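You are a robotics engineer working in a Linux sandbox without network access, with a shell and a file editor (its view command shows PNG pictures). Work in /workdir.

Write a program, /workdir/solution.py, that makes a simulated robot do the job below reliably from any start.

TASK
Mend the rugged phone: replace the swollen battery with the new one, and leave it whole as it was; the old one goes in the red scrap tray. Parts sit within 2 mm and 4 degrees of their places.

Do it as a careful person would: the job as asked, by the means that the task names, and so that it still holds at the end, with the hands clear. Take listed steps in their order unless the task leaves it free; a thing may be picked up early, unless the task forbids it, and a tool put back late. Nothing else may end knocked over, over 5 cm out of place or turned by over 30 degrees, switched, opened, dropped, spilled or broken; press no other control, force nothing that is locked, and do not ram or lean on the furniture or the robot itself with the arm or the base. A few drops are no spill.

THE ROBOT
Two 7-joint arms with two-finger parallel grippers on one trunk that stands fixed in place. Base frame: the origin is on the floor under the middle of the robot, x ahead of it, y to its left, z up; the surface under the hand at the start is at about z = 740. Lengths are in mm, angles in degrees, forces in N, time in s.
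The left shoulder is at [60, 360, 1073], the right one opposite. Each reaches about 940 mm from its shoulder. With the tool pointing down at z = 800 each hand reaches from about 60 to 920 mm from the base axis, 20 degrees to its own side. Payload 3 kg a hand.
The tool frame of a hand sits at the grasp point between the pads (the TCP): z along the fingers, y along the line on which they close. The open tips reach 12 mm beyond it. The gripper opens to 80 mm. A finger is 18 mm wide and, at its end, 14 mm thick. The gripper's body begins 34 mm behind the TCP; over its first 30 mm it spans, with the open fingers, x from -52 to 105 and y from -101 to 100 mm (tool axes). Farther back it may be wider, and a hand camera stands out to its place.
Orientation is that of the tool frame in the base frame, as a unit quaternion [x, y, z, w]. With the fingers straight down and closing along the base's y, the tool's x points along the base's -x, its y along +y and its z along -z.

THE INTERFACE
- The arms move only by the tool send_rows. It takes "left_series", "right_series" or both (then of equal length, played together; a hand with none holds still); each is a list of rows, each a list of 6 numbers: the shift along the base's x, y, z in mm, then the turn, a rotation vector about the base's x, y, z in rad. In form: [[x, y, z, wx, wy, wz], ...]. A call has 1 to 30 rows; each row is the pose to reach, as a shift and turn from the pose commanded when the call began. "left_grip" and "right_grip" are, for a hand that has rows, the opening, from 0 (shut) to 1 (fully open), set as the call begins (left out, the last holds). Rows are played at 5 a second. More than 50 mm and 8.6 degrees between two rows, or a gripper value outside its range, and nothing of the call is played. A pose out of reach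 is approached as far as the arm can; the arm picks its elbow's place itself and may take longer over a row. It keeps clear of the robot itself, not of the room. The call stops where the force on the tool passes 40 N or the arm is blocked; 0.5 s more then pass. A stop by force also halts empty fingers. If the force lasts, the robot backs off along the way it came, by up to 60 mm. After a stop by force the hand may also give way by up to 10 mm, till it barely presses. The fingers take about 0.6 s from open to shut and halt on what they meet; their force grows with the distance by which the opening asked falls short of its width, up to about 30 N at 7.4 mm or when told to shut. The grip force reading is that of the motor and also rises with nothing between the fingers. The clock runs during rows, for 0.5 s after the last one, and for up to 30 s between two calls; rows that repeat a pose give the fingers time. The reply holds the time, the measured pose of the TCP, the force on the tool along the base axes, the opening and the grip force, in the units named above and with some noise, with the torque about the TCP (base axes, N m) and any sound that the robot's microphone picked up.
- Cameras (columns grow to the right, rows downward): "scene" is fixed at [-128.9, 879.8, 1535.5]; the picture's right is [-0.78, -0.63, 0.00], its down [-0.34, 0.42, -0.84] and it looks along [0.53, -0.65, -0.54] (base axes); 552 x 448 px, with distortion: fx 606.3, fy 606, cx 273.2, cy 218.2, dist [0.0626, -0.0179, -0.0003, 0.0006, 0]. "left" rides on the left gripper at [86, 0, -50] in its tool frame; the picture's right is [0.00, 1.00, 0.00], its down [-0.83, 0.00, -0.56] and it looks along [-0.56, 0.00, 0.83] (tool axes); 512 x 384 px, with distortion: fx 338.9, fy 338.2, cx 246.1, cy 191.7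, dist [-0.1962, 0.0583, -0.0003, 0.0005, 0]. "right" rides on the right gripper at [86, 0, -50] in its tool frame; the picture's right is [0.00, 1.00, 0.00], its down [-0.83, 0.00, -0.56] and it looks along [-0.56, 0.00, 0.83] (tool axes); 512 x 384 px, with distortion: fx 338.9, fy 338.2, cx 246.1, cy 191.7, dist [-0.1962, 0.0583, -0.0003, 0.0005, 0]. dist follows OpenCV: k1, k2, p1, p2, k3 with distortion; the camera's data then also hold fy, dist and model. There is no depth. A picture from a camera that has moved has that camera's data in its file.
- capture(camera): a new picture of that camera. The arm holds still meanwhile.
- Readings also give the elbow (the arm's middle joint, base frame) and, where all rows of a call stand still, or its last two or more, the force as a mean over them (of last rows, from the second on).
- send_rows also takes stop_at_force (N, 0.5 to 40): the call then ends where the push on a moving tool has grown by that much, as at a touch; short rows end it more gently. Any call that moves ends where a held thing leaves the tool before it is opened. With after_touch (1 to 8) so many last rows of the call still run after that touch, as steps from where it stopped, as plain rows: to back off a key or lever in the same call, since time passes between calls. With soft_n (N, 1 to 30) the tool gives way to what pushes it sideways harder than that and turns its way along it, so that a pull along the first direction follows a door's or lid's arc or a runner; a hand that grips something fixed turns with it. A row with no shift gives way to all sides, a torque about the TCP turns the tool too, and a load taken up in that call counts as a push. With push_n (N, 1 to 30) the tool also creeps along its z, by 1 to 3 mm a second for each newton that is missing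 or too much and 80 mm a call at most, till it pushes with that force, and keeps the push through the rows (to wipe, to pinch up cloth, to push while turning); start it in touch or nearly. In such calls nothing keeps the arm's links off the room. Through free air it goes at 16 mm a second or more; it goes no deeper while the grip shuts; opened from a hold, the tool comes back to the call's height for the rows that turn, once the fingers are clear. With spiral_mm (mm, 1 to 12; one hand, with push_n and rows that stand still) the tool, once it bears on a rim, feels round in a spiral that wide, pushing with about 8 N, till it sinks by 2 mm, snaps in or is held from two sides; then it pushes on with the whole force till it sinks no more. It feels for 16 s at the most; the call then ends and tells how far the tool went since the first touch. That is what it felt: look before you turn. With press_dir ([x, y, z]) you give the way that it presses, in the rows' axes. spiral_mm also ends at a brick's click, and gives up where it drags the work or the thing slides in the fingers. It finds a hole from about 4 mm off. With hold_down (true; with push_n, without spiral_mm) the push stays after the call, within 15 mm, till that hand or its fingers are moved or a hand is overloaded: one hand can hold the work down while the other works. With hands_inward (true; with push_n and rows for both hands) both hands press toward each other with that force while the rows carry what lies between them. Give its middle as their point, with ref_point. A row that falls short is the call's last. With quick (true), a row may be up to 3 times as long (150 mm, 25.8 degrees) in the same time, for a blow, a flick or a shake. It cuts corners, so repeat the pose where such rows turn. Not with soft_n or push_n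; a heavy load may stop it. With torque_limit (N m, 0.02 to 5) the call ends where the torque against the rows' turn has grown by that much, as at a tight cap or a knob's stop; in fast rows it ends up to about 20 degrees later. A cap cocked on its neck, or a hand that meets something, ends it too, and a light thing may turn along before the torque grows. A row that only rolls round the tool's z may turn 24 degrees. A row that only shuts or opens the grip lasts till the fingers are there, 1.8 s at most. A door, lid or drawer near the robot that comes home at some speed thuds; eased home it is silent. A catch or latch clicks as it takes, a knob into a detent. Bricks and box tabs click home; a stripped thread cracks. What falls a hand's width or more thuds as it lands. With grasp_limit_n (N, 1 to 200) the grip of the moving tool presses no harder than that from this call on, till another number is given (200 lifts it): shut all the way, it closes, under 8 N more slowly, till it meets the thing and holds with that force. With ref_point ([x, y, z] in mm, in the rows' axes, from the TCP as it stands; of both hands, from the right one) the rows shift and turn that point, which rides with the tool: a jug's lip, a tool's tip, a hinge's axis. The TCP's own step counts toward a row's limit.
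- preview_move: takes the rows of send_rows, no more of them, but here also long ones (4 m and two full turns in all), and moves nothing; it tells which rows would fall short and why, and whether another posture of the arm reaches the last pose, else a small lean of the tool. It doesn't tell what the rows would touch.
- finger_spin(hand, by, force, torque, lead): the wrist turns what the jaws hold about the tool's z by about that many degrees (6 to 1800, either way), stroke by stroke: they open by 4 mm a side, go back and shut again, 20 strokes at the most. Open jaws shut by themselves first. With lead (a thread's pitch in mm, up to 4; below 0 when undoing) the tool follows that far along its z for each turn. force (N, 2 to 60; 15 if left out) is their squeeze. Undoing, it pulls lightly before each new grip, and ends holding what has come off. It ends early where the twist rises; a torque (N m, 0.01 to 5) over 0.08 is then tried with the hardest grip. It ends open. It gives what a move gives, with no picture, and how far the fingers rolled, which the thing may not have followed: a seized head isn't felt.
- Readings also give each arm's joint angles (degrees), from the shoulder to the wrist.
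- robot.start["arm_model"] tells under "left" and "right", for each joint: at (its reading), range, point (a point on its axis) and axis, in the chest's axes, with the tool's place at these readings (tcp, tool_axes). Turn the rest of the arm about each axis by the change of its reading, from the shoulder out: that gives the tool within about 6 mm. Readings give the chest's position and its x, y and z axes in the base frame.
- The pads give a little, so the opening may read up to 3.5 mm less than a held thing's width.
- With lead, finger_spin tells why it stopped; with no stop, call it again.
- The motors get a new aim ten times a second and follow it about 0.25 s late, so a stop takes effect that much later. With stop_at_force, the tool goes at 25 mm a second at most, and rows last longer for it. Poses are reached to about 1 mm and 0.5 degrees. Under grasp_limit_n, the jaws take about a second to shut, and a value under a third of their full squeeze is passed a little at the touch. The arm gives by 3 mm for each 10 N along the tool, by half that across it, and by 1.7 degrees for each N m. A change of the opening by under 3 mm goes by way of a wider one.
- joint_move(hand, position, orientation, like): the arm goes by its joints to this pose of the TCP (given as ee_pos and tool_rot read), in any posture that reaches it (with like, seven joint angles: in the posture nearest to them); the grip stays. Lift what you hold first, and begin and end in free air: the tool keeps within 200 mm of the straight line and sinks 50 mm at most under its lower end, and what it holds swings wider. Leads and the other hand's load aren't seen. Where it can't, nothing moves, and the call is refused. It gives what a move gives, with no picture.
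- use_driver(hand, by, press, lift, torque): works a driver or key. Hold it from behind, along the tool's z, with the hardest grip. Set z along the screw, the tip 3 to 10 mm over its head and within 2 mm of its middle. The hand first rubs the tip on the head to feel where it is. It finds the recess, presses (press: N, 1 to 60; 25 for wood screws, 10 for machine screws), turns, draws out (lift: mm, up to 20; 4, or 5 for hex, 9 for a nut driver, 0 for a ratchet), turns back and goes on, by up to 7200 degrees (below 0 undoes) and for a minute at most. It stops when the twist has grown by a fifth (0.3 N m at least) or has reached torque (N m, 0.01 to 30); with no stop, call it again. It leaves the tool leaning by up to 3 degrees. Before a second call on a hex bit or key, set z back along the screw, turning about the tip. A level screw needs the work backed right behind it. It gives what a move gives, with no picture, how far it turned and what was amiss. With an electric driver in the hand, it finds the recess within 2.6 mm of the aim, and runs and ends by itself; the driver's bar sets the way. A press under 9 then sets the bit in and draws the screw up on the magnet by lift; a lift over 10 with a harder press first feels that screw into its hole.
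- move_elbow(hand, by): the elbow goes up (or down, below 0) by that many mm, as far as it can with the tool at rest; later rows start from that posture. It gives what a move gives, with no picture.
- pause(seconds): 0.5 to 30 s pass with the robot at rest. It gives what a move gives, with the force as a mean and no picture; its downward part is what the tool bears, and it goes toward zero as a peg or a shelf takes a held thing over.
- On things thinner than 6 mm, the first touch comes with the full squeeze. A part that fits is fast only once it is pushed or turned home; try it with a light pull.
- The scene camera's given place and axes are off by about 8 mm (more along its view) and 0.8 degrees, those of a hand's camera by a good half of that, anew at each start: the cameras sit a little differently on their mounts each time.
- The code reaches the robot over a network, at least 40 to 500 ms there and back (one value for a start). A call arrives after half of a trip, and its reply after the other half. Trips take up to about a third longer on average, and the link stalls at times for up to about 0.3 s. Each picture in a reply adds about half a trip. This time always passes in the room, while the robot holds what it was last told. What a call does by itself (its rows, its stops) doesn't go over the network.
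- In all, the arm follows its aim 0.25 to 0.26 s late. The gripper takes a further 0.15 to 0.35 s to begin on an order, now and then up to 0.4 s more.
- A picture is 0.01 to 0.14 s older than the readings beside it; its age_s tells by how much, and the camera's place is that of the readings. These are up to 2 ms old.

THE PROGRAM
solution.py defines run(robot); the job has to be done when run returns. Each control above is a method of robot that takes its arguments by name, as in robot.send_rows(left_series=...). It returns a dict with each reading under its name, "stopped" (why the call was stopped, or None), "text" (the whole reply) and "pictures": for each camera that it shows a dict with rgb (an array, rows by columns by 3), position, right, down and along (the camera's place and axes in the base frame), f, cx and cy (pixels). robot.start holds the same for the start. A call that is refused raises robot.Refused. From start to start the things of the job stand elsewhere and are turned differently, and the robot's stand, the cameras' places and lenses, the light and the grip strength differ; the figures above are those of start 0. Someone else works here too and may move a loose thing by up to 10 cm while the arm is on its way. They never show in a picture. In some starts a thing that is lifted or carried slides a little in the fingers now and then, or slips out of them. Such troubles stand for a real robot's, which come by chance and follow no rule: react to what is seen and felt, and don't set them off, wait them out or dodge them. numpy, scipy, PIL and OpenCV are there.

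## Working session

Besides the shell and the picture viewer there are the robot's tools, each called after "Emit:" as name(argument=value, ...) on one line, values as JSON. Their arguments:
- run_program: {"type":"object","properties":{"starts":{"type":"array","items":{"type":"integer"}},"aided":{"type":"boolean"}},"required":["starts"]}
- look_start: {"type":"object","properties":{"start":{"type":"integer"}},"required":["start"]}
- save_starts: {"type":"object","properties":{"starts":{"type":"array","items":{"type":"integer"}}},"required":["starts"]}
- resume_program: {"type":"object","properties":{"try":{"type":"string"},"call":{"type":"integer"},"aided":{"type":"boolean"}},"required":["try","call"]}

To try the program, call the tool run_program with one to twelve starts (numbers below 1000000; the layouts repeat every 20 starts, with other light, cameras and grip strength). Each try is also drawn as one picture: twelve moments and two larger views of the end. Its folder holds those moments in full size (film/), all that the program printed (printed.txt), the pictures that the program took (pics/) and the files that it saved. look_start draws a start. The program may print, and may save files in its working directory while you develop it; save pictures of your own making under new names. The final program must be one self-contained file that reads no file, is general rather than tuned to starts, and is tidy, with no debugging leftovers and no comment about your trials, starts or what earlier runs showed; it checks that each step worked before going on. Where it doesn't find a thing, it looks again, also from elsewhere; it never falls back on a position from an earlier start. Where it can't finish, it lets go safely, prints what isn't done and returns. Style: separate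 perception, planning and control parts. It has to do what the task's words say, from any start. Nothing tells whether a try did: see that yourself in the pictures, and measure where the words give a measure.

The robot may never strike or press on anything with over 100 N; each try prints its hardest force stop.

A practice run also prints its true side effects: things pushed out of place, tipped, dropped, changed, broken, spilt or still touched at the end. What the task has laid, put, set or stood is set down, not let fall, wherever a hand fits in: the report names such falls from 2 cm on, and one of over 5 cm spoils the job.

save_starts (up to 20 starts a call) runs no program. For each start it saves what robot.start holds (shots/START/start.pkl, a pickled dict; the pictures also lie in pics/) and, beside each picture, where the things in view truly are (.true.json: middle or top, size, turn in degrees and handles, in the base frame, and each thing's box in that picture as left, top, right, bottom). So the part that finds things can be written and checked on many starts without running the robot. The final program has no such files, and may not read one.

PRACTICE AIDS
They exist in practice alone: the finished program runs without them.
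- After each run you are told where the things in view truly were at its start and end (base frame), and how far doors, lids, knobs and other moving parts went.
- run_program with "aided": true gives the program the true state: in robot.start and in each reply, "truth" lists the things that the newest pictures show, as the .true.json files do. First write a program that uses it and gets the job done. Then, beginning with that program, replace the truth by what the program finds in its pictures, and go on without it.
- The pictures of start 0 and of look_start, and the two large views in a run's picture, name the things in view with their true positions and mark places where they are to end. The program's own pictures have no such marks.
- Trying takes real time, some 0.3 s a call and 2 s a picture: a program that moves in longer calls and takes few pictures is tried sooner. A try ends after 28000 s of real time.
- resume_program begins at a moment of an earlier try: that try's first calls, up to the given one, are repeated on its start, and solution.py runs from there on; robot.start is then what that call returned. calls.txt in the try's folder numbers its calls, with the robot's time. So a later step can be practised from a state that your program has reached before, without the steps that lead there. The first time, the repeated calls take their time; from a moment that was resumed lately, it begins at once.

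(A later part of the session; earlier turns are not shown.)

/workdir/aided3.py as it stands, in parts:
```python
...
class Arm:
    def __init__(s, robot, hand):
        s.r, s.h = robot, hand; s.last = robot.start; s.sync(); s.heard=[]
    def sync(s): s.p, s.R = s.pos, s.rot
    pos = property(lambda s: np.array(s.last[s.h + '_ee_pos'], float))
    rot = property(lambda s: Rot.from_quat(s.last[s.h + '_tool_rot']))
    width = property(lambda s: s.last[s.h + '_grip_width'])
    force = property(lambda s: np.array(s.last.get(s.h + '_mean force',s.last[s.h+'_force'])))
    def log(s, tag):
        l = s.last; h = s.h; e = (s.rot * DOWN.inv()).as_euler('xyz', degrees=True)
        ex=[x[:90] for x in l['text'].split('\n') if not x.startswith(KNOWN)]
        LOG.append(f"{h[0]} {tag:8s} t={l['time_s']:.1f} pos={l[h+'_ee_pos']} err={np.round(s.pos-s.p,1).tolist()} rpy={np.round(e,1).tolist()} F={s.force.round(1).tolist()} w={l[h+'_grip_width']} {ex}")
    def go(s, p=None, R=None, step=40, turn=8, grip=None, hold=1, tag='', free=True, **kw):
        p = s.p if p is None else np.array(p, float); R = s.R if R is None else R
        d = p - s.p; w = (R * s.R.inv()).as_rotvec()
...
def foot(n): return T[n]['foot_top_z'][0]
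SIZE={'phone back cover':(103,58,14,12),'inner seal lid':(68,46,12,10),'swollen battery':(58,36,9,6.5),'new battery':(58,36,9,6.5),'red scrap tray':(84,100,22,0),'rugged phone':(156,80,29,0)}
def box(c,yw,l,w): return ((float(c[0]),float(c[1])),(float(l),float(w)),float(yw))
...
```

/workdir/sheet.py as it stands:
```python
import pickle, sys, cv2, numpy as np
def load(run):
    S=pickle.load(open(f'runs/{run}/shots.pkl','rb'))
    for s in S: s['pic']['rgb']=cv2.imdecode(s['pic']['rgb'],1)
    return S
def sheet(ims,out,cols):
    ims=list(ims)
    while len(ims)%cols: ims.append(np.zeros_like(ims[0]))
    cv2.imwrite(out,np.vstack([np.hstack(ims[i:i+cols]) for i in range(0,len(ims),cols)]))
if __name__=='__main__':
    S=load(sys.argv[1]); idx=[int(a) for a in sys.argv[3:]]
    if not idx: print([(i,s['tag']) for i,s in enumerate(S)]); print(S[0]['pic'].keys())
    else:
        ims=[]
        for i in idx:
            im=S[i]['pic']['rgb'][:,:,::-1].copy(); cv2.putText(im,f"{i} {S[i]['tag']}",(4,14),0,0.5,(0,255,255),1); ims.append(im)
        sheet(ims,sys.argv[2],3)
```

View /workdir/my/s1.png

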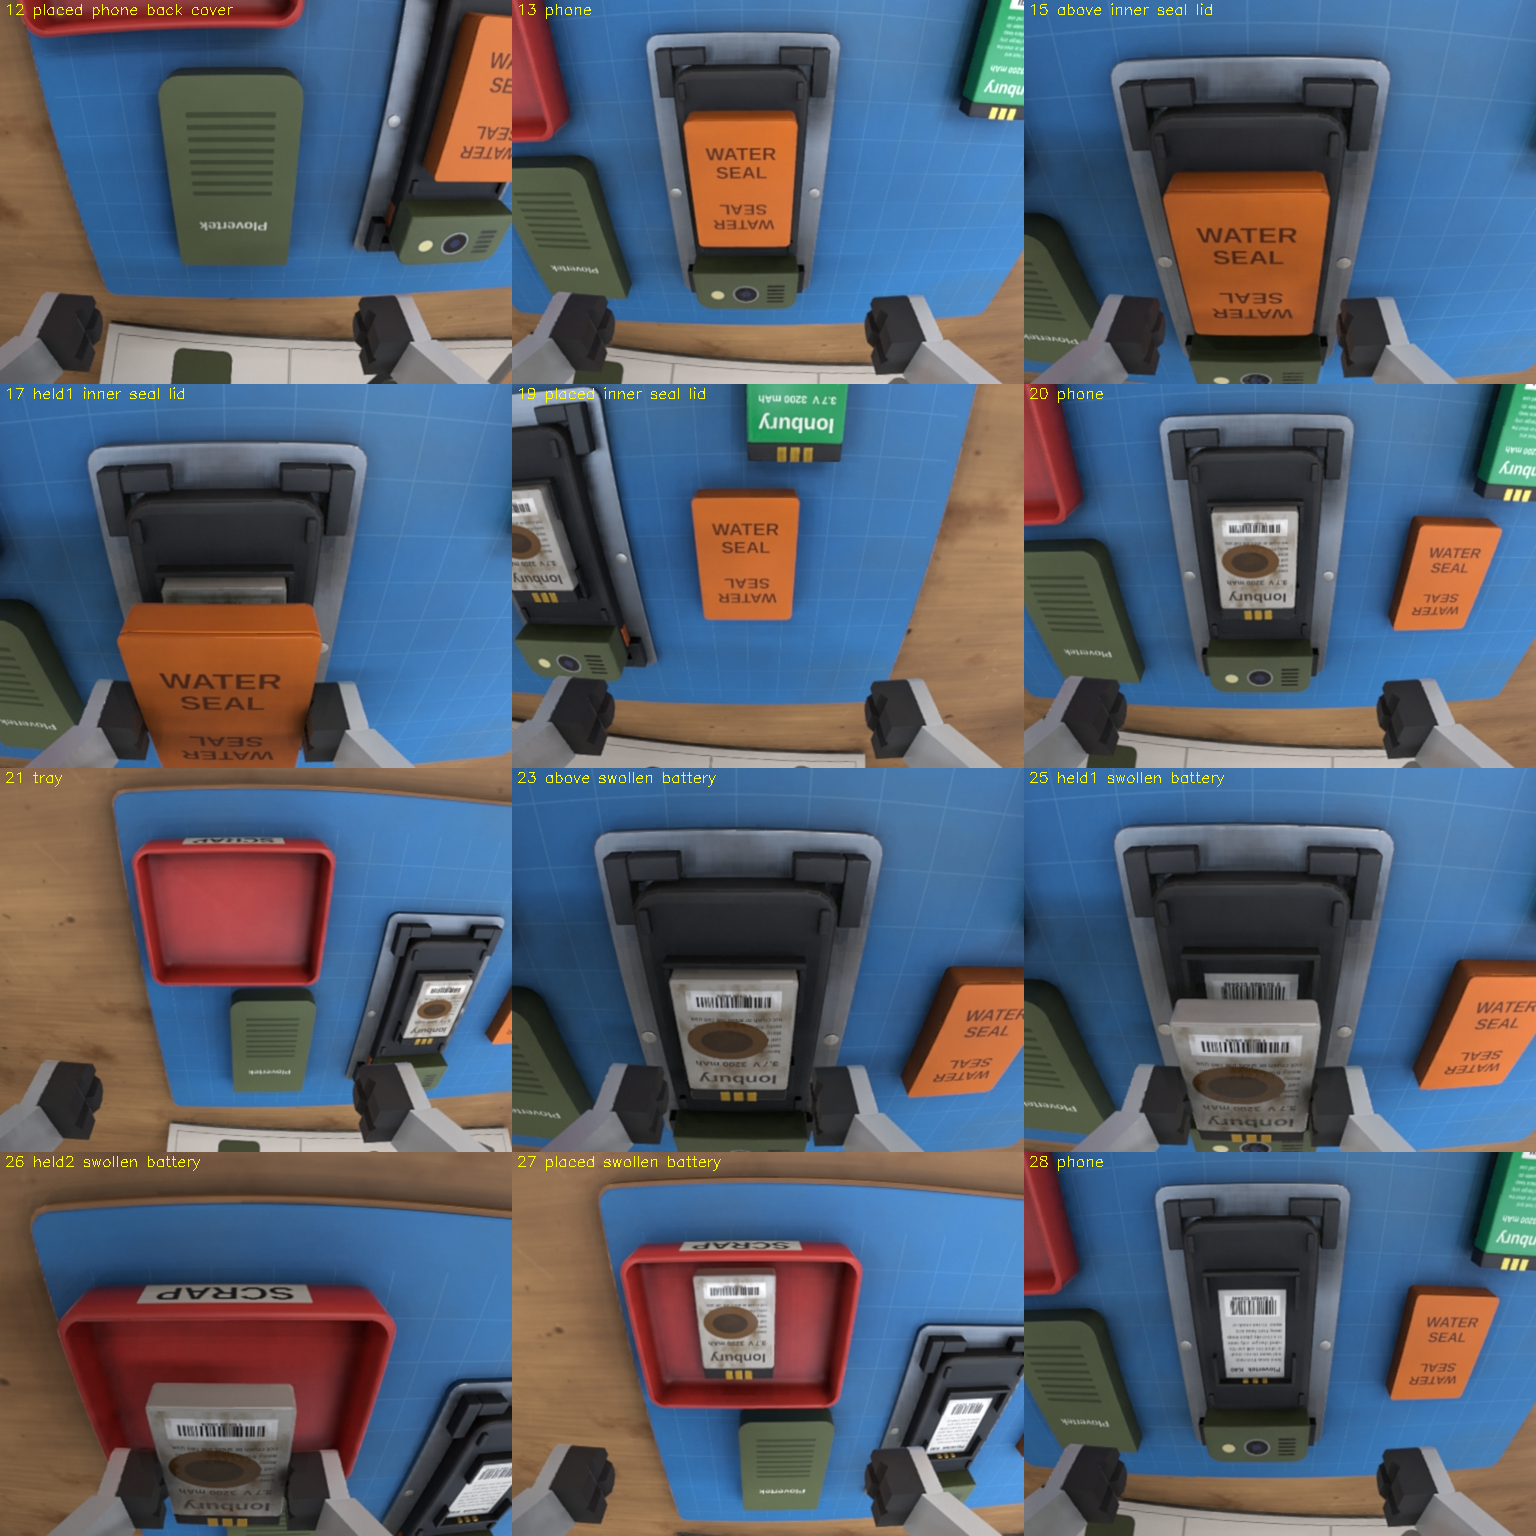

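View /workdir/my/s2.png

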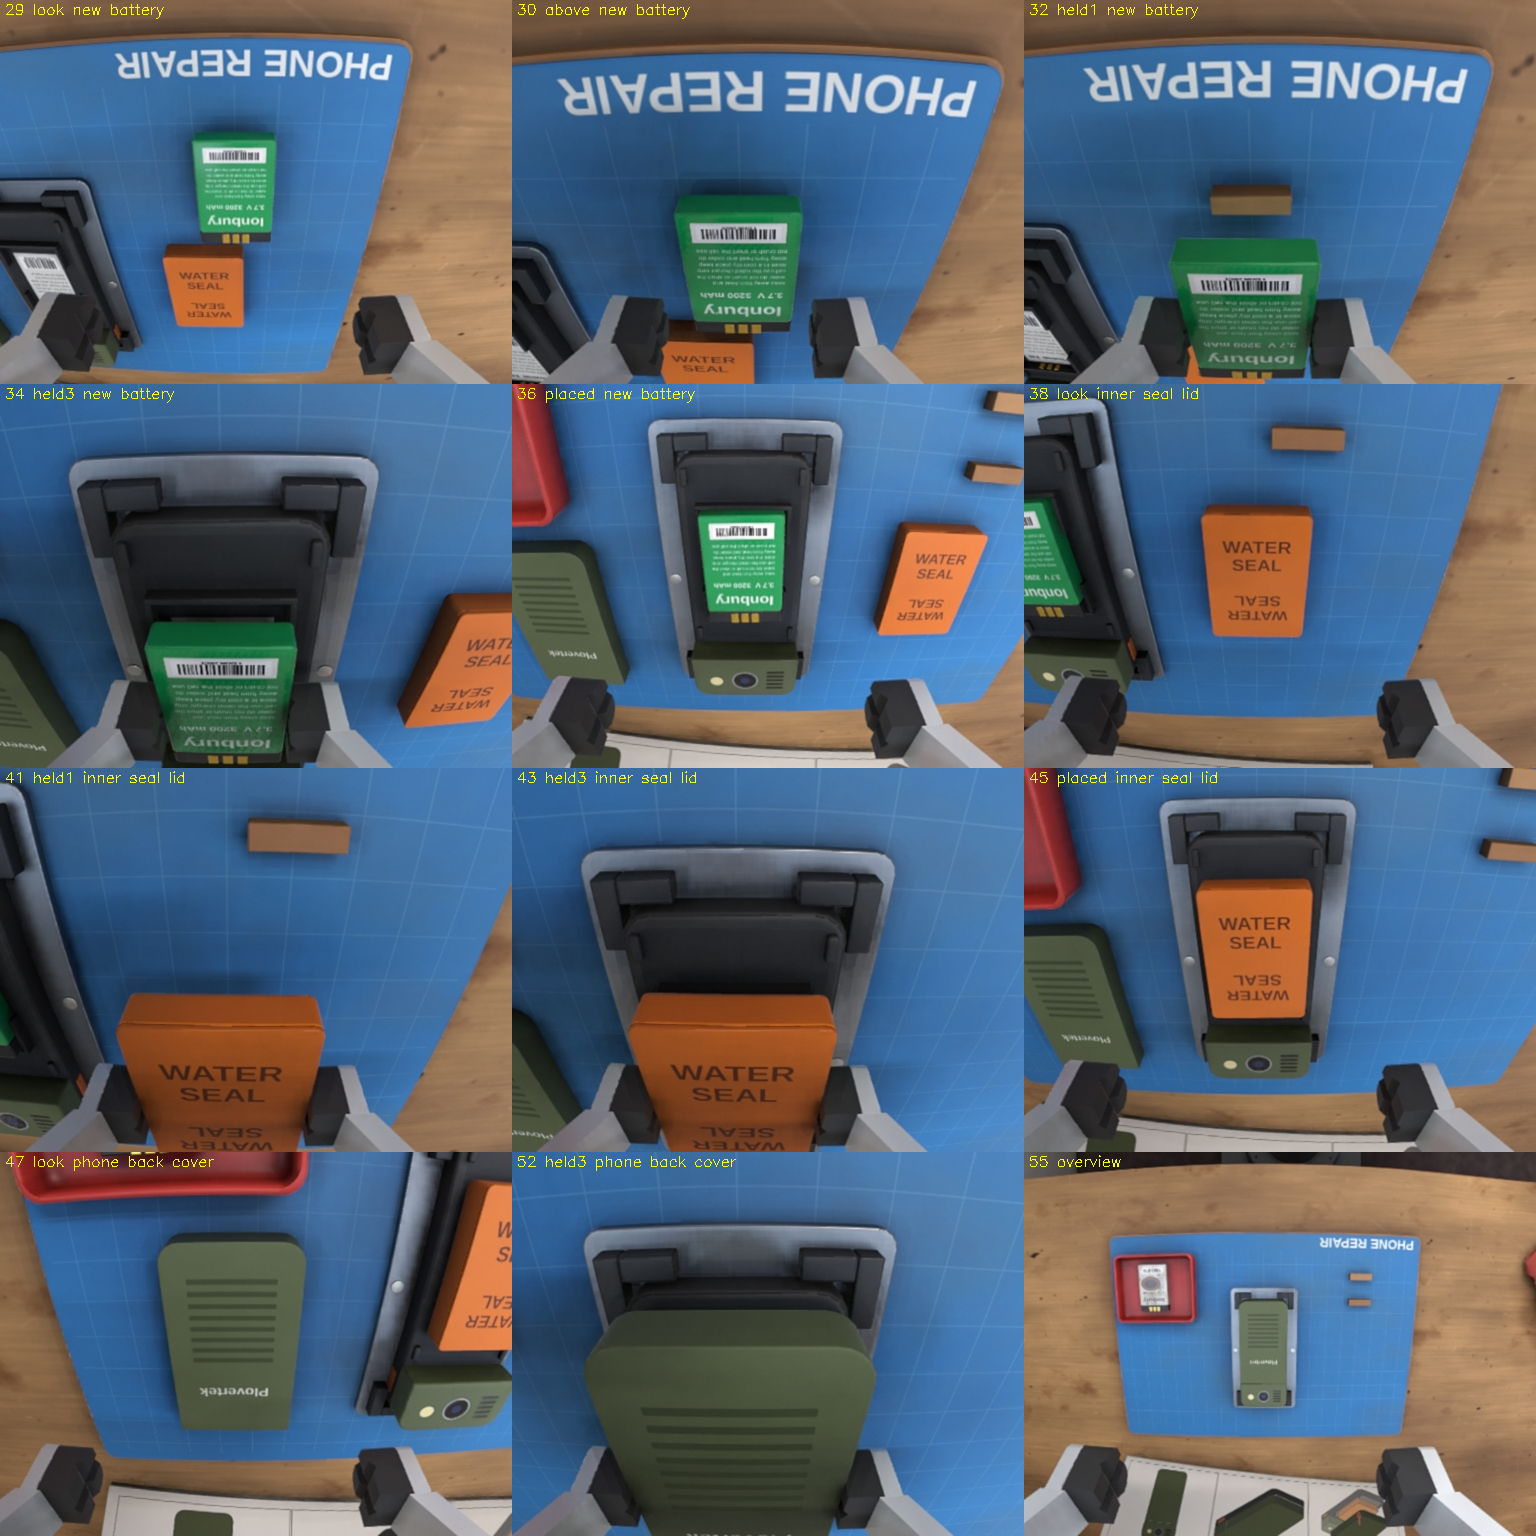

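```bash
cd /workdir; cat > cstat.py <<'E'
import numpy as np, cv2, glob, collections
from sheet import load
from scipy.spatial.transform import Rotation as Rot
def proj(p,P):
    A=np.array([p['right'],p['down'],p['along']]).T; q=(P-np.array(p['position']))@A
    x=q[...,0]/q[...,2]; y=q[...,1]/q[...,2]; k1,k2,*_=p['dist']; r=x*x+y*y; d=1+k1*r+k2*r*r
    return np.stack([p['f']*x*d+p['cx'],p['fy']*y*d+p['cy']],-1),r
S={'phone back cover':(103,58),'inner seal lid':(68,46),'swollen battery':(50,36),'new battery':(50,36),'red scrap tray':(84,84)}
R=collections.defaultdict(list)
for d in sorted(glob.glob('runs/01[135]_*')):
    try: shots=load(d[5:])
    except Exception: continue
    for s in shots:
        p=s['pic']; t=s['truth']; t=t['things'] if isinstance(t,dict) else t
        tag=s['tag']
        for x in t:
            n=x['name']
            if n not in S: continue
            if not (n in tag or (tag in('overview','calib') and n in('phone back cover','new battery','red scrap tray')) or (tag=='tray' and 'tray' in n)): continue
            if tag=='overview' and s is not shots[0]: continue
            l,w=S[n]; g=np.stack(np.meshgrid(np.linspace(-l/2+9,l/2-9,12),np.linspace(-w/2+9,w/2-9,8)),-1).reshape(-1,2)
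            P=Rot.from_euler('z',x['yaw']+90,degrees=True).apply(np.c_[g,np.zeros(len(g))])+[x['centre'][0],x['centre'][1],753 if 'tray' in n else x['foot_top_z'][1]]
            uv,r=proj(p,P); ok=(r<1)&(uv[:,0]>0)&(uv[:,0]<511)&(uv[:,1]>0)&(uv[:,1]<290)
            if ok.sum()<30: continue
            c=np.median(p['rgb'][uv[ok,1].astype(int),uv[ok,0].astype(int)],0)
            R[n].append((c,d,tag))
    p=shots[0]['pic']; h=cv2.cvtColor(p['rgb'],cv2.COLOR_RGB2HSV); m=(abs(h[...,0].astype(int)-105)<12)&(h[...,1]>80)
    R['mat'].append((np.median(p['rgb'][m],0),d,'')); R['wood'].append((np.median(p['rgb'][40:70,150:350].reshape(-1,3),0),d,''))
    print(d,R['mat'][-1][0],R['wood'][-1][0],p['f'],p['dist'][:2],p['rgb'].shape)
for n,v in R.items():
    c=np.array([a[0] for a in v],np.float32)/255; h=cv2.cvtColor(c[None],cv2.COLOR_RGB2HSV)[0]
    if 'tray' in n: h[:,0]=(h[:,0]+180)%360-180
    print(n,len(v)); 
    for k in range(3): print('   ',np.round(np.percentile(h[:,k],[0,2,10,50,90,98,100]),2))
E
python cstat.py
```

```text
runs/011_start1 [ 80. 132. 181.] [185. 137.  96.] 338.9 [-0.1962  0.0583] (384, 512, 3)
runs/011_start2 [ 69. 111. 148.] [148. 104.  69.] 338.9 [-0.1962  0.0583] (384, 512, 3)
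runs/011_start3 [ 69. 117. 164.] [156. 118.  84.] 338.9 [-0.1962  0.0583] (384, 512, 3)
runs/011_start9 [ 81. 141. 201.] [173. 136.  99.] 338.9 [-0.1962  0.0583] (384, 512, 3)
runs/013_start0 [ 67. 111. 143.] [149. 110.  71.] 338.9 [-0.1962  0.0583] (384, 512, 3)
runs/013_start1 [ 70. 126. 177.] [152. 119.  85.] 338.9 [-0.1962  0.0583] (384, 512, 3)
runs/013_start12 [ 61. 106. 159.] [134.  99.  75.] 338.9 [-0.1962  0.0583] (384, 512, 3)
runs/013_start6 [ 67. 117. 157.] [150. 110.  73.] 338.9 [-0.1962  0.0583] (384, 512, 3)
runs/015_start14 [ 80. 131. 167.] [172. 125.  80.] 338.9 [-0.1962  0.0583] (384, 512, 3)
runs/015_start21 [ 72. 131. 192.] [161. 125.  93.] 338.9 [-0.1962  0.0583] (384, 512, 3)
runs/015_start23 [ 74. 125. 172.] [151. 115.  80.] 338.9 [-0.1962  0.0583] (384, 512, 3)
runs/015_start26 [ 92. 153. 195.] [190. 144.  94.] 338.9 [-0.1962  0.0583] (384, 512, 3)
runs/015_start27 [ 83. 151. 205.] [179. 140.  96.] 338.9 [-0.1962  0.0583] (384, 512, 3)
runs/015_start3 [ 95. 164. 229.] [194. 154. 111.] 338.9 [-0.1962  0.0583] (384, 512, 3)
runs/015_start30 [ 73. 128. 178.] [163. 126.  89.] 338.9 [-0.1962  0.0583] (384, 512, 3)
runs/015_start35 [ 61. 107. 157.] [148. 111.  81.] 338.9 [-0.1962  0.0583] (384, 512, 3)
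runs/015_start36 [ 78. 134. 188.] [164. 125.  88.] 338.9 [-0.1962  0.0583] (384, 512, 3)
runs/015_start38 [ 75. 132. 195.] [160. 124.  94.] 338.9 [-0.1962  0.0583] (384, 512, 3)
runs/015_start4 [101. 172. 233.] [212. 164. 113.] 338.9 [-0.1962  0.0583] (384, 512, 3)
runs/015_start9 [ 84. 147. 209.] [181. 142. 103.] 338.9 [-0.1962  0.0583] (384, 512, 3)
new battery 112
    [130.31 131.79 134.18 142.97 148.41 153.36 155.68]
    [0.33 0.39 0.44 0.54 0.6  0.62 0.63]
    [0.43 0.47 0.55 0.72 0.86 0.96 1.  ]
phone back cover 246
    [57.74 60.   64.42 75.23 85.55 91.13 93.06]
    [0.16 0.19 0.22 0.28 0.34 0.36 0.37]
    [0.24 0.29 0.32 0.39 0.5  0.58 0.63]
red scrap tray 94
    [-3.11 -2.9  -1.21  1.56  4.13  4.71  4.96]
    [0.5  0.51 0.54 0.62 0.71 0.75 0.76]
    [0.55 0.57 0.61 0.73 0.88 0.94 0.98]
inner seal lid 112
    [21.05 21.15 21.63 23.22 24.91 27.32 29.11]
    [0.59 0.66 0.74 0.78 0.81 0.82 0.83]
    [0.54 0.56 0.63 0.8  0.94 1.   1.  ]
swollen battery 57
    [15.85 18.96 25.64 31.07 40.88 43.97 80.  ]
    [0.02 0.03 0.14 0.27 0.51 0.56 0.58]
    [0.28 0.29 0.34 0.51 0.63 0.72 0.73]
mat 20
    [204.47 204.6  205.22 208.94 211.28 212.09 212.45]
    [0.52 0.52 0.53 0.59 0.62 0.62 0.62]
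    [0.56 0.57 0.61 0.7  0.83 0.91 0.91]
wood 20
    [24.41 25.23 26.84 29.46 31.1  31.6  31.81]
    [0.41 0.42 0.43 0.46 0.52 0.53 0.53]
    [0.53 0.55 0.58 0.64 0.75 0.8  0.83]
```

```bash
cd /workdir; mkdir -p src; cat > src/a_geometry.py <<'E'
import itertools
from dataclasses import dataclass

import cv2
import numpy as np
from scipy.spatial.transform import Rotation


# ---------------------------------------------------------------- geometry

class Pose:
    """A rigid placement: position in mm and a rotation."""

    def __init__(self, position=(0, 0, 0), rotation=None):
        self.p = np.array(position, float)
        self.r = Rotation.identity() if rotation is None else rotation

    @staticmethod
    def level(x, y, z, yaw=0.0):
        return Pose((x, y, z), Rotation.from_euler("z", yaw, degrees=True))

    def __matmul__(self, other):
        return Pose(self.apply(other.p), self.r * other.r)

    def apply(self, points):
        return np.asarray(points, float) @ self.r.as_matrix().T + self.p

    def inverse(self):
        back = self.r.inv()
        return Pose(-back.apply(self.p), back)

    def shifted(self, x=0.0, y=0.0, z=0.0):
        """Moved along the base axes."""
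        return Pose(self.p + (x, y, z), self.r)

    def nudged(self, step):
        """Moved by [x, y, z, rx, ry, rz] (mm, degrees) in its own axes."""
        return self @ Pose(step[:3], Rotation.from_rotvec(np.radians(step[3:])))

    def step_to(self, other):
        """The nudge that leads from this pose to the other."""
        change = self.inverse() @ other
        return np.r_[change.p, np.degrees(change.r.as_rotvec())]

    @property
    def yaw(self):
        ahead = self.r.apply([1, 0, 0])
        return float(np.degrees(np.arctan2(ahead[1], ahead[0])))

    @property
    def tilt(self):
        return float(np.degrees(np.arccos(np.clip(self.r.as_matrix()[2, 2], -1, 1))))


HALF_TURN = Pose.level(0, 0, 0, 180)


def wrapped(angle):
    return (angle + 180) % 360 - 180


def unit(vectors):
    return vectors / np.maximum(np.linalg.norm(vectors, axis=-1, keepdims=True), 1e-9)


def ramp(values, low, high):
    return np.clip((values - low) / (high - low), 0, 1)
E
cat > src/b_models.py <<'E'


# ---------------------------------------------------------------- what the things look like
# A thing's frame lies in the middle of its underside, x along its length. The phone's frame is the
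# seat on its deck where battery, lid and cover belong, x toward its camera head.

TOP, FOOT, LIGHT, DARK = range(4)


def outline(x0, x1, y0, y1, radii=(0, 0), spacing=2.0, sides="nsew", margin=0.6):
    """Points and inward normals round a rectangle; radii round its -x and +x corners."""
    points, inward = [], []

    def line(a, b, normal):
        length = np.hypot(b[0] - a[0], b[1] - a[1])
        count = max(1, int(length / spacing))
        for share in (margin + (np.arange(count) + 0.5) / count * (length - 2 * margin)) / length:
            points.append(np.add(a, share * np.subtract(b, a)))
            inward.append(normal)

    near, far = radii
    if "w" in sides:
        line((x0, y0 + near), (x0, y1 - near), (1, 0))
    if "e" in sides:
        line((x1, y0 + far), (x1, y1 - far), (-1, 0))
    if "s" in sides:
        line((x0 + near, y0), (x1 - far, y0), (0, 1))
    if "n" in sides:
        line((x0 + near, y1), (x1 - far, y1), (0, -1))
    for end, x, radius, sign in (("w", x0, near, -1), ("e", x1, far, 1)):
        if end in sides and radius > 4:
            for (y, side), angle in itertools.product(((y0, -1), (y1, 1)), np.radians([11, 34, 56, 79])):
                out = np.array([sign * np.cos(angle), side * np.sin(angle)])
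                points.append((x - sign * radius, y - side * radius) + radius * out)
                inward.append(-out)
    return np.array(points, float), np.array(inward, float)


def circle(x, y, radius):
    angles = np.linspace(0, 2 * np.pi, int(4 * radius), endpoint=False)
    out = np.c_[np.cos(angles), np.sin(angles)]
    return (x, y) + radius * out, -out


def edges(kind, z, curve):
    """Rows of [x, y, z, inward x, inward y, kind]: a body's top or foot rim, or a light or dark mark."""
    points, inward = curve
    return np.c_[points, np.full(len(points), z), inward, np.full(len(points), kind)]


def body(height, curve):
    return np.vstack([edges(TOP, height, curve), edges(FOOT, 0, curve)])


@dataclass(eq=False)
class Thing:
    name: str
    paint: str
    size: tuple
    edges: np.ndarray
    symmetric: bool = False


def cover_marks():
    return np.vstack([edges(DARK, 14, outline(x - 1.2, x + 1.2, -18.2, 18.2, spacing=6, margin=0.2))
                      for x in -35.35 + 5.53 * np.arange(8)])


def head_marks():
    return np.vstack([edges(LIGHT, 14, circle(70.4, -16.4, 3.65)), edges(LIGHT, 14, circle(69.6, 0, 7.5))])


COVER = Thing("back cover", "olive", (103, 58, 14),
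              np.vstack([body(14, outline(-51.5, 51.5, -29, 29, (9, 0))), cover_marks()]))
LID = Thing("seal lid", "orange", (68, 46, 12), body(12, outline(-34, 34, -23, 23, (3, 3))), symmetric=True)
NEW_BATTERY = Thing("new battery", "green", (58, 36, 9),
                    np.vstack([body(9, outline(-29, 22.5, -18, 18, (2, 0))),
                               edges(LIGHT, 9, outline(-25.5, -17.7, -14, 14, sides="wns"))]))
OLD_BATTERY = Thing("swollen battery", "pale", (58, 36, 9), body(9, outline(-29, 22.5, -18, 18, (2, 0))))
TRAY = Thing("scrap tray", "red", (84, 100, 22), body(22, outline(-42, 42, -50, 50, (8, 8), 3)), symmetric=True)
CLOSED_PHONE = Thing("phone", "olive", (136, 58, 14),
                     np.vstack([body(14, outline(-51.3, 83.6, -29, 29, (9, 9))),
                                cover_marks() + [0.2, 0, 0, 0, 0, 0], head_marks()]))
OPEN_PHONE = Thing("phone", "olive", (136, 58, 14),
                   np.vstack([body(14, outline(52.6, 83.6, -29, 29, (0, 9))), head_marks()]))
E
cat > src/c_perception.py <<'E'


# ---------------------------------------------------------------- perception

# Hue's middle and half width in degrees, and the least saturation.
PAINTS = {"olive": (76, 38, 0.11), "green": (146, 28, 0.22), "orange": (22, 12, 0.6), "red": (358, 14, 0.4),
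          "blue": (208, 18, 0.33)}


class View:
    """One picture with its camera. `mount` corrects the camera's given place; `hidden` are solids before it."""

    def __init__(self, picture, mount=np.zeros(6), hidden=()):
        self.picture = picture
        self.rgb = picture["rgb"].astype(np.float32) / 255
        self.hsv = cv2.cvtColor(cv2.GaussianBlur(self.rgb, (0, 0), 1.0), cv2.COLOR_RGB2HSV)
        axes = np.array([picture["right"], picture["down"], picture["along"]], float).T
        self.given = Pose(picture["position"], Rotation.from_matrix(axes))
        self.focal = np.array([picture["f"], picture.get("fy", picture["f"])], float)
        self.hidden = hidden
        self._paints = {}
        self.remount(mount)

    def remount(self, mount):
        self.camera = self.given.nudged(mount)
        self.clear = np.zeros(self.rgb.shape[:2], np.float32)
        self.clear[2:-2, 2:-2] = 1
        for solid in self.hidden:
            cv2.fillConvexPoly(self.clear, cv2.convexHull(self.project(solid).astype(np.int32)), 0)

    def project(self, points, camera=None):
        camera = camera or self.camera
        local = (np.asarray(points, float) - camera.p) @ camera.r.as_matrix()
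        depth = np.maximum(local[..., 2], 1.0)
        x, y = local[..., 0] / depth, local[..., 1] / depth
        k1, k2, p1, p2, k3 = self.picture.get("dist", np.zeros(5))
        r2 = np.minimum(x * x + y * y, 2.0)
        radial = 1 + r2 * (k1 + r2 * (k2 + r2 * k3))
        bent = np.stack([x * radial + 2 * p1 * x * y + p2 * (r2 + 2 * x * x),
                         y * radial + 2 * p2 * x * y + p1 * (r2 + 2 * y * y)], -1)
        return np.clip(bent * self.focal + (self.picture["cx"], self.picture["cy"]), -5000, 5000)

    def paint(self, name):
        """How much each pixel is of that colour, from 0 to 1."""
        if name not in self._paints:
            hue, saturation, value = cv2.split(self.hsv)
            if name == "pale":
                warm = ramp(abs(wrapped(hue - 32)), 26, 18) * ramp(saturation, 0.62, 0.52)
                share = np.maximum(warm, ramp(saturation, 0.16, 0.08)) * ramp(value, 0.24, 0.32)
            else:
                middle, width, least = PAINTS[name]
                share = (ramp(abs(wrapped(hue - middle)), width + 3, width - 3)
                         * ramp(saturation, least - 0.04, least + 0.04) * ramp(value, 0.04, 0.09))
            self._paints[name] = share.astype(np.float32)
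        return self._paints[name]

    @staticmethod
    def sample(layer, pixels):
        pixels = pixels.astype(np.float32)
        return cv2.remap(layer, pixels[..., 0], pixels[..., 1], cv2.INTER_LINEAR)

    def pixels_per_mm(self, point):
        return self.focal[0] / np.linalg.norm(point - self.camera.p)


@dataclass
class Matches:
    """Model edges in sight, and where the picture shows each across its course."""
    points: np.ndarray
    pixels: np.ndarray
    normals: np.ndarray
    offsets: np.ndarray
    found: np.ndarray
    marks: np.ndarray

    def misfit(self, view, pose, camera=None):
        gap = view.project(pose.apply(self.points[self.found]), camera) - self.pixels[self.found]
        return np.sum(gap * self.normals[self.found], 1) - self.offsets[self.found]


def edges_in_sight(view, thing, pose, with_marks):
    """The edges that the camera sees: their model points, pixels, outward pixel normals and kinds."""
    points, kinds = thing.edges[:, :3], thing.edges[:, 5]
    inward = np.c_[thing.edges[:, 3:5], np.zeros(len(points))]
    sight = pose.inverse().apply(view.camera.p) - points
    side_seen = np.sum(sight * inward, 1) < 0
    pixels = view.project(pose.apply(points))
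    along = view.project(pose.apply(points + 0.2 * np.cross(inward, [0, 0, 1]))) - pixels
    inside = view.project(pose.apply(points + 0.2 * np.where((kinds == FOOT)[:, None], [0, 0, 1], inward))) - pixels
    normals = unit(along[:, ::-1] * (1, -1))
    normals *= np.where(np.sum(normals * inside, 1) > 0, -1, 1)[:, None]
    keep = np.select([kinds == TOP, kinds == FOOT], [~side_seen, side_seen], with_marks)
    keep &= view.sample(view.clear, pixels[None])[0] > 0.99
    return points[keep], pixels[keep], normals[keep], kinds[keep]


def match_edges(view, thing, pose, reach, sharp):
    """Seeks each edge within `reach` pixels: by colour alone, or (sharp) by the steepest slope, marks too."""
    points, pixels, normals, kinds = edges_in_sight(view, thing, pose, sharp)
    if len(points) == 0:
        return Matches(points, pixels, normals, np.zeros(0), np.zeros(0, bool), np.zeros(0, bool))
    spacing = 0.5 if sharp else 1.0
    flank = 5
    half = int(reach / spacing) + 1 + flank
    steps = np.arange(-half, half + 1) * spacing
    track = pixels[:, None] + steps[None, :, None] * normals[:, None]
    beside = 1.2 * normals[:, None, ::-1] * (1, -1)

    def profile(layer):
        return sum(view.sample(layer, track + k * beside) for k in (-1, 0, 1)) / 3

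    paint = profile(view.paint(thing.paint))
    clear = view.sample(view.clear, track) > 0.99
    clear = clear[:, :-2 * flank] & clear[:, 2 * flank:]
    steps = steps[flank:-flank]
    marks = kinds >= LIGHT
    if sharp:
        shade = np.log(profile(view.rgb) + 0.15)
        slope = (shade[:, flank - 2:-flank - 2] - shade[:, flank + 2:-flank + 2])
        leaves_paint = paint[:, :-2 * flank] - paint[:, 2 * flank:]
        rim = np.linalg.norm(slope, axis=2) * ramp(leaves_paint, 0.1, 0.35)
        mark = slope.sum(2) * np.where(kinds == LIGHT, 0.58, -0.58)[:, None]
        score, least = np.where(marks[:, None], mark, rim) * clear, 0.03
    else:
        total = np.cumsum(paint, 1)
        score = (2 * total[:, flank:-flank] - paint[:, flank:-flank] - total[:, :-2 * flank]
                 - (total[:, 2 * flank:] - paint[:, 2 * flank:]) + paint[:, :-2 * flank] * 0) / flank * clear
        least = 0.3
    peak = (score[:, 1:-1] >= score[:, :-2]) & (score[:, 1:-1] >= score[:, 2:]) & clear[:, :-2] & clear[:, 2:]
    best = 1 + np.argmax(score[:, 1:-1] * peak * np.exp(-0.5 * (steps[1:-1] / reach) ** 2), 1)
    rows = np.arange(len(points))
    before, at, after = (score[rows, best + k] for k in (-1, 0, 1))
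    between = np.clip(0.5 * (before - after) / np.minimum(before - 2 * at + after, -1e-6), -0.5, 0.5)
    found = (at > least) & peak[rows, best - 1]
    return Matches(points, pixels, normals, steps[best] + between * spacing, found, marks)


def robust_solve(misfit, start, spread, scale):
    """Gauss-Newton on misfit(x), blind to outliers beyond a few `scale`; x is held to 0 within `spread`."""
    x = np.array(start, float)
    free = np.flatnonzero(spread)
    errors = misfit(x)
    jacobian = np.stack([(misfit(x + 0.01 * np.eye(len(x))[k]) - errors) / 0.01 for k in free], 1)
    prior = np.asarray(spread, float)[free] ** -2
    change = np.zeros(len(free))
    for widening in (4, 2, 1, 1, 1):
        rest = errors + jacobian @ change
        weights = 1 / (1 + (rest / (scale * widening)) ** 2) ** 2 / (3 * scale) ** 2
        change = -np.linalg.solve(jacobian.T @ (weights[:, None] * jacobian) + np.diag(prior),
                                  jacobian.T @ (weights * errors) + prior * x[free])
    x[free] += change
    return x


@dataclass
class Sighting:
    """A fitted pose, with the shares of the rim and of the marks that the pictures confirm."""
    pose: Pose
    rim: float
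    marks: float
    count: int

    @property
    def quality(self):
        return min(1.0, self.count / 25) * (self.rim + self.marks) / 2


# How far a pose may differ from its guess: x, y, z in mm and turns about them in degrees; 0 is fixed.
LYING = (20, 20, 0, 0, 0, 20)
LOOSE = (20, 20, 10, 15, 15, 20)
GRIPPED = (6, 0.5, 8, 0.7, 8, 0.7)


def fit(views, thing, guess, spread=LYING, reach=6.0):
    """Draws a guessed pose, good to `reach` mm, onto the edges in one or more pictures."""
    step = np.zeros(6)
    stages = [(mm, False) for mm in (reach, reach, reach / 2, reach / 4) if mm > 1] + [(1.0, True)] * 2 + [(0.6, True)]
    for mm, sharp in stages:
        pose = guess.nudged(step)
        spans = [max(mm * view.pixels_per_mm(pose.p), 2.0 if sharp else 3.0) for view in views]
        matches = [match_edges(view, thing, pose, span, sharp) for view, span in zip(views, spans)]
        if sum(m.found.sum() for m in matches) < 8:
            return Sighting(pose, 0.0, 0.0, 0)
        step = robust_solve(lambda x: np.concatenate([m.misfit(view, guess.nudged(x))
                                                      for view, m in zip(views, matches)]),
                            step, spread, 0.3 * np.mean(spans))
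    return judged(views, thing, guess.nudged(step))


def judged(views, thing, pose):
    agrees, marks = [], []
    for view in views:
        span = max(0.6 * view.pixels_per_mm(pose.p), 1.5)
        matches = match_edges(view, thing, pose, span, True)
        agrees.append(matches.found & (abs(matches.offsets) < span))
        marks.append(matches.marks)
    agrees, marks = np.concatenate(agrees), np.concatenate(marks)
    rim = agrees[~marks].mean() if (~marks).any() else 0.0
    return Sighting(pose, rim, agrees[marks].mean() if marks.sum() > 5 else rim, int(agrees.sum()))


def calibrate(views, thing, guess):
    """The hand camera's mount error and the thing's pose, from pictures of it taken from several sides."""
    matches = []
    for view in views:
        alone = fit([view], thing, guess, (20, 20, 10, 1, 1, 3), reach=14)
        matches.append(match_edges(view, thing, alone.pose, 2.0, True))
    spread = (8, 8, 8, 1, 1, 1, 30, 30, 3, 0, 0, 10)
    x = np.zeros(12)
    for scale in (12, 3, 1, 0.7, 0.7):
        x = robust_solve(lambda v: np.concatenate([m.misfit(view, guess.nudged(v[6:]), view.given.nudged(v[:6]))
                                                   for view, m in zip(views, matches)]), x, spread, scale)
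        if scale <= 1:
            for view in views:
                view.remount(x[:6])
            matches = [match_edges(view, thing, guess.nudged(x[6:]), 2.0, True) for view in views]
    return x[:6], judged(views, thing, guess.nudged(x[6:]))


def finger_solids(tool, opening):
    """Corners of solids that enclose the two fingers, for a tool pose and an opening."""
    solids = []
    for side in (-1, 1):
        tip = [(x, side * (opening / 2 + y), z) for x in (-11, 11) for y in (-2.5, 17) for z in (-12, 14)]
        root = [(x, side * (opening / 2 + y), z) for x in (-14, 14) for y, z in
                ((4, -12), (22, 6), (14, -34), (48, -34))]
        solids += [tool.apply(tip), tool.apply(root)]
    return solids
E
cat > dev.py <<'E'
import numpy as np, cv2, glob, pickle, os, sys, time
src=''.join(open(f).read() for f in sorted(glob.glob('/workdir/src/[a-c]_*.py')))
exec(compile(src,'percept','exec'),globals())
from sheet import load, sheet
RUNS=[d[5:] for d in sorted(glob.glob('runs/01[135]_*')) if os.path.exists(d+'/shots.pkl')]
NAMES={'phone back cover':COVER,'inner seal lid':LID,'swollen battery':OLD_BATTERY,'new battery':NEW_BATTERY,'red scrap tray':TRAY}
def tool(s):
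    h=s.get('hand','left'); r=s['reading']; return Pose(r[h+'_ee_pos'],Rotation.from_quat(r[h+'_tool_rot'])), r[h+'_grip_width']
def mkview(s,m=np.zeros(6)): return View(s['pic'],m,finger_solids(*tool(s)))
def truth(s,n):
    t=s['truth']; t=t['things'] if isinstance(t,dict) else t
    for x in t:
        if x['name']==n: return x
def tpose(s,n):
    x=truth(s,n)
    if x is None: return None
    if n=='rugged phone': return Pose.level(*x['centre'][:2],764,x['yaw']+90)@Pose((-15.6,0,0))
    return Pose.level(*x['centre'][:2],x['foot_top_z'][0],x['yaw']+90)
def draw(v,items,k=2,text=''):
    im=cv2.resize((v.rgb*255*(0.6+0.4*v.clear[...,None])).astype(np.uint8)[:,:,::-1].copy(),None,fx=k,fy=k,interpolation=cv2.INTER_CUBIC)
    for th,pose in items:
        m=match_edges(v,th,pose,max(1.5,0.6*v.pixels_per_mm(pose.p)),True)
        for p,f in zip(m.pixels,m.found):
            cv2.circle(im,tuple(int(round(((c+.5)*k-.5)*16)) for c in p),14,(0,255,255) if f else (255,0,255),-1,cv2.LINE_AA,4)
    cv2.putText(im,text,(4,14),0,0.5,(0,255,255),1)
    return im
def mounts():
    return pickle.load(open('my/mounts.pkl','rb'))
E
cat > cal.py <<'E'
from dev import *
M={}
for run in RUNS:
    S=load(run); C=[s for s in S if s['tag']=='calib']; V=[mkview(s) for s in C]
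    t=tpose(C[0],'rugged phone'); t0=time.time()
    m,sg=calibrate(V,CLOSED_PHONE,t.nudged([4,-3,0,0,0,2])); M[run]=(m,sg.pose.p,sg.pose.yaw)
    print(run,np.round(m,2),np.round(t.step_to(sg.pose),2)[[0,1,2,5]],round(sg.rim,2),round(sg.marks,2),sg.count,round(time.time()-t0,2))
    if run=='015_start21': sheet([draw(v,[(CLOSED_PHONE,sg.pose)]) for v in V[:4]],'my/s1.png',2)
pickle.dump(M,open('my/mounts.pkl','wb'))
E
python cal.py
```

```text
011_start1 [-7.05  2.34  1.14  0.06  0.02 -0.28] [-0.4  -1.15 -0.37  0.32] 0.99 1.0 1628 0.42
011_start2 [-4.62 -4.71 -4.87 -0.54 -0.32  0.29] [-0.28 -0.49 -0.9  -0.23] 0.99 1.0 1628 0.39
011_start3 [ 1.31  0.96  1.55 -0.14  0.08 -0.25] [-1.16 -0.86 -0.64  0.01] 0.99 1.0 1634 0.4
011_start9 [-2.33  6.58 -3.29 -0.25  0.2  -0.06] [-1.2   0.23  0.18  0.28] 0.92 1.0 1570 0.43
013_start0 [ 0.55 -6.42 -0.66 -0.63 -0.34  0.91] [ 0.33  0.34 -0.15 -0.85] 0.97 0.99 1604 0.43
013_start1 [-0.15 -1.92  3.13 -0.1   0.29 -0.03] [-1.   -0.31 -1.06  0.17] 0.99 1.0 1633 0.4
013_start12 [ 1.43  0.69 -0.02 -0.57  0.16 -0.35] [ 0.63 -0.01 -0.35  0.18] 0.99 1.0 1633 0.39
013_start6 [-1.32 -3.79  0.39 -0.45  0.35 -0.11] [ 0.47 -0.13  0.08  0.03] 0.97 1.0 1612 0.38
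015_start14 [ -0.65  -4.01 -11.08  -0.32   0.31  -0.12] [-0.43  0.63 -1.04  0.19] 0.96 1.0 1604 0.39
015_start21 [ 5.22 -0.94  0.96 -0.28  0.48 -0.39] [-1.03 -0.55 -1.37  0.34] 0.98 1.0 1623 0.47
015_start23 [-2.55  0.68  2.1  -0.5   0.99 -0.28] [-0.52 -0.41 -0.83  0.75] 0.99 1.0 1628 0.42
015_start26 [ 5.25  0.36 -0.97 -0.03 -0.14  0.35] [-1.56  0.75 -0.07 -0.6 ] 0.95 1.0 1596 0.43
015_start27 [ 2.3  -1.86 -3.98 -0.33 -0.02  0.36] [-0.23 -0.23 -1.03 -0.59] 0.98 1.0 1623 0.42
015_start3 [-5.73 -2.75 -9.29 -0.41 -0.11 -0.15] [-1.27  0.01 -1.57  0.21] 0.97 1.0 1616 0.42
015_start30 [-5.75 -2.04 -8.63 -0.01 -0.74  0.61] [ 0.73  0.94 -0.34 -0.69] 0.98 1.0 1621 0.45
015_start35 [-0.37  3.07 -3.98 -0.02  0.07  0.2 ] [-1.57  0.22 -0.27  0.45] 0.98 1.0 1623 0.41
015_start36 [ 1.7  -0.19 -0.76 -0.45  0.53 -0.28] [ 0.5   0.69 -0.48  0.2 ] 0.97 1.0 1612 0.46
015_start38 [-0.75 -0.12 -9.02 -0.56  0.02  0.46] [-1.42 -0.54 -0.86 -0.15] 0.93 1.0 1578 0.38
015_start4 [-0.13  1.23 12.55  0.41  0.44 -0.58] [-0.76 -0.37 -1.31  0.6 ] 0.99 1.0 1631 0.41
015_start9 [-2.01  6.33 -2.68 -0.2   0.08  0.18] [-1.26  0.3  -0.48  0.03] 0.93 1.0 1581 0.4
```

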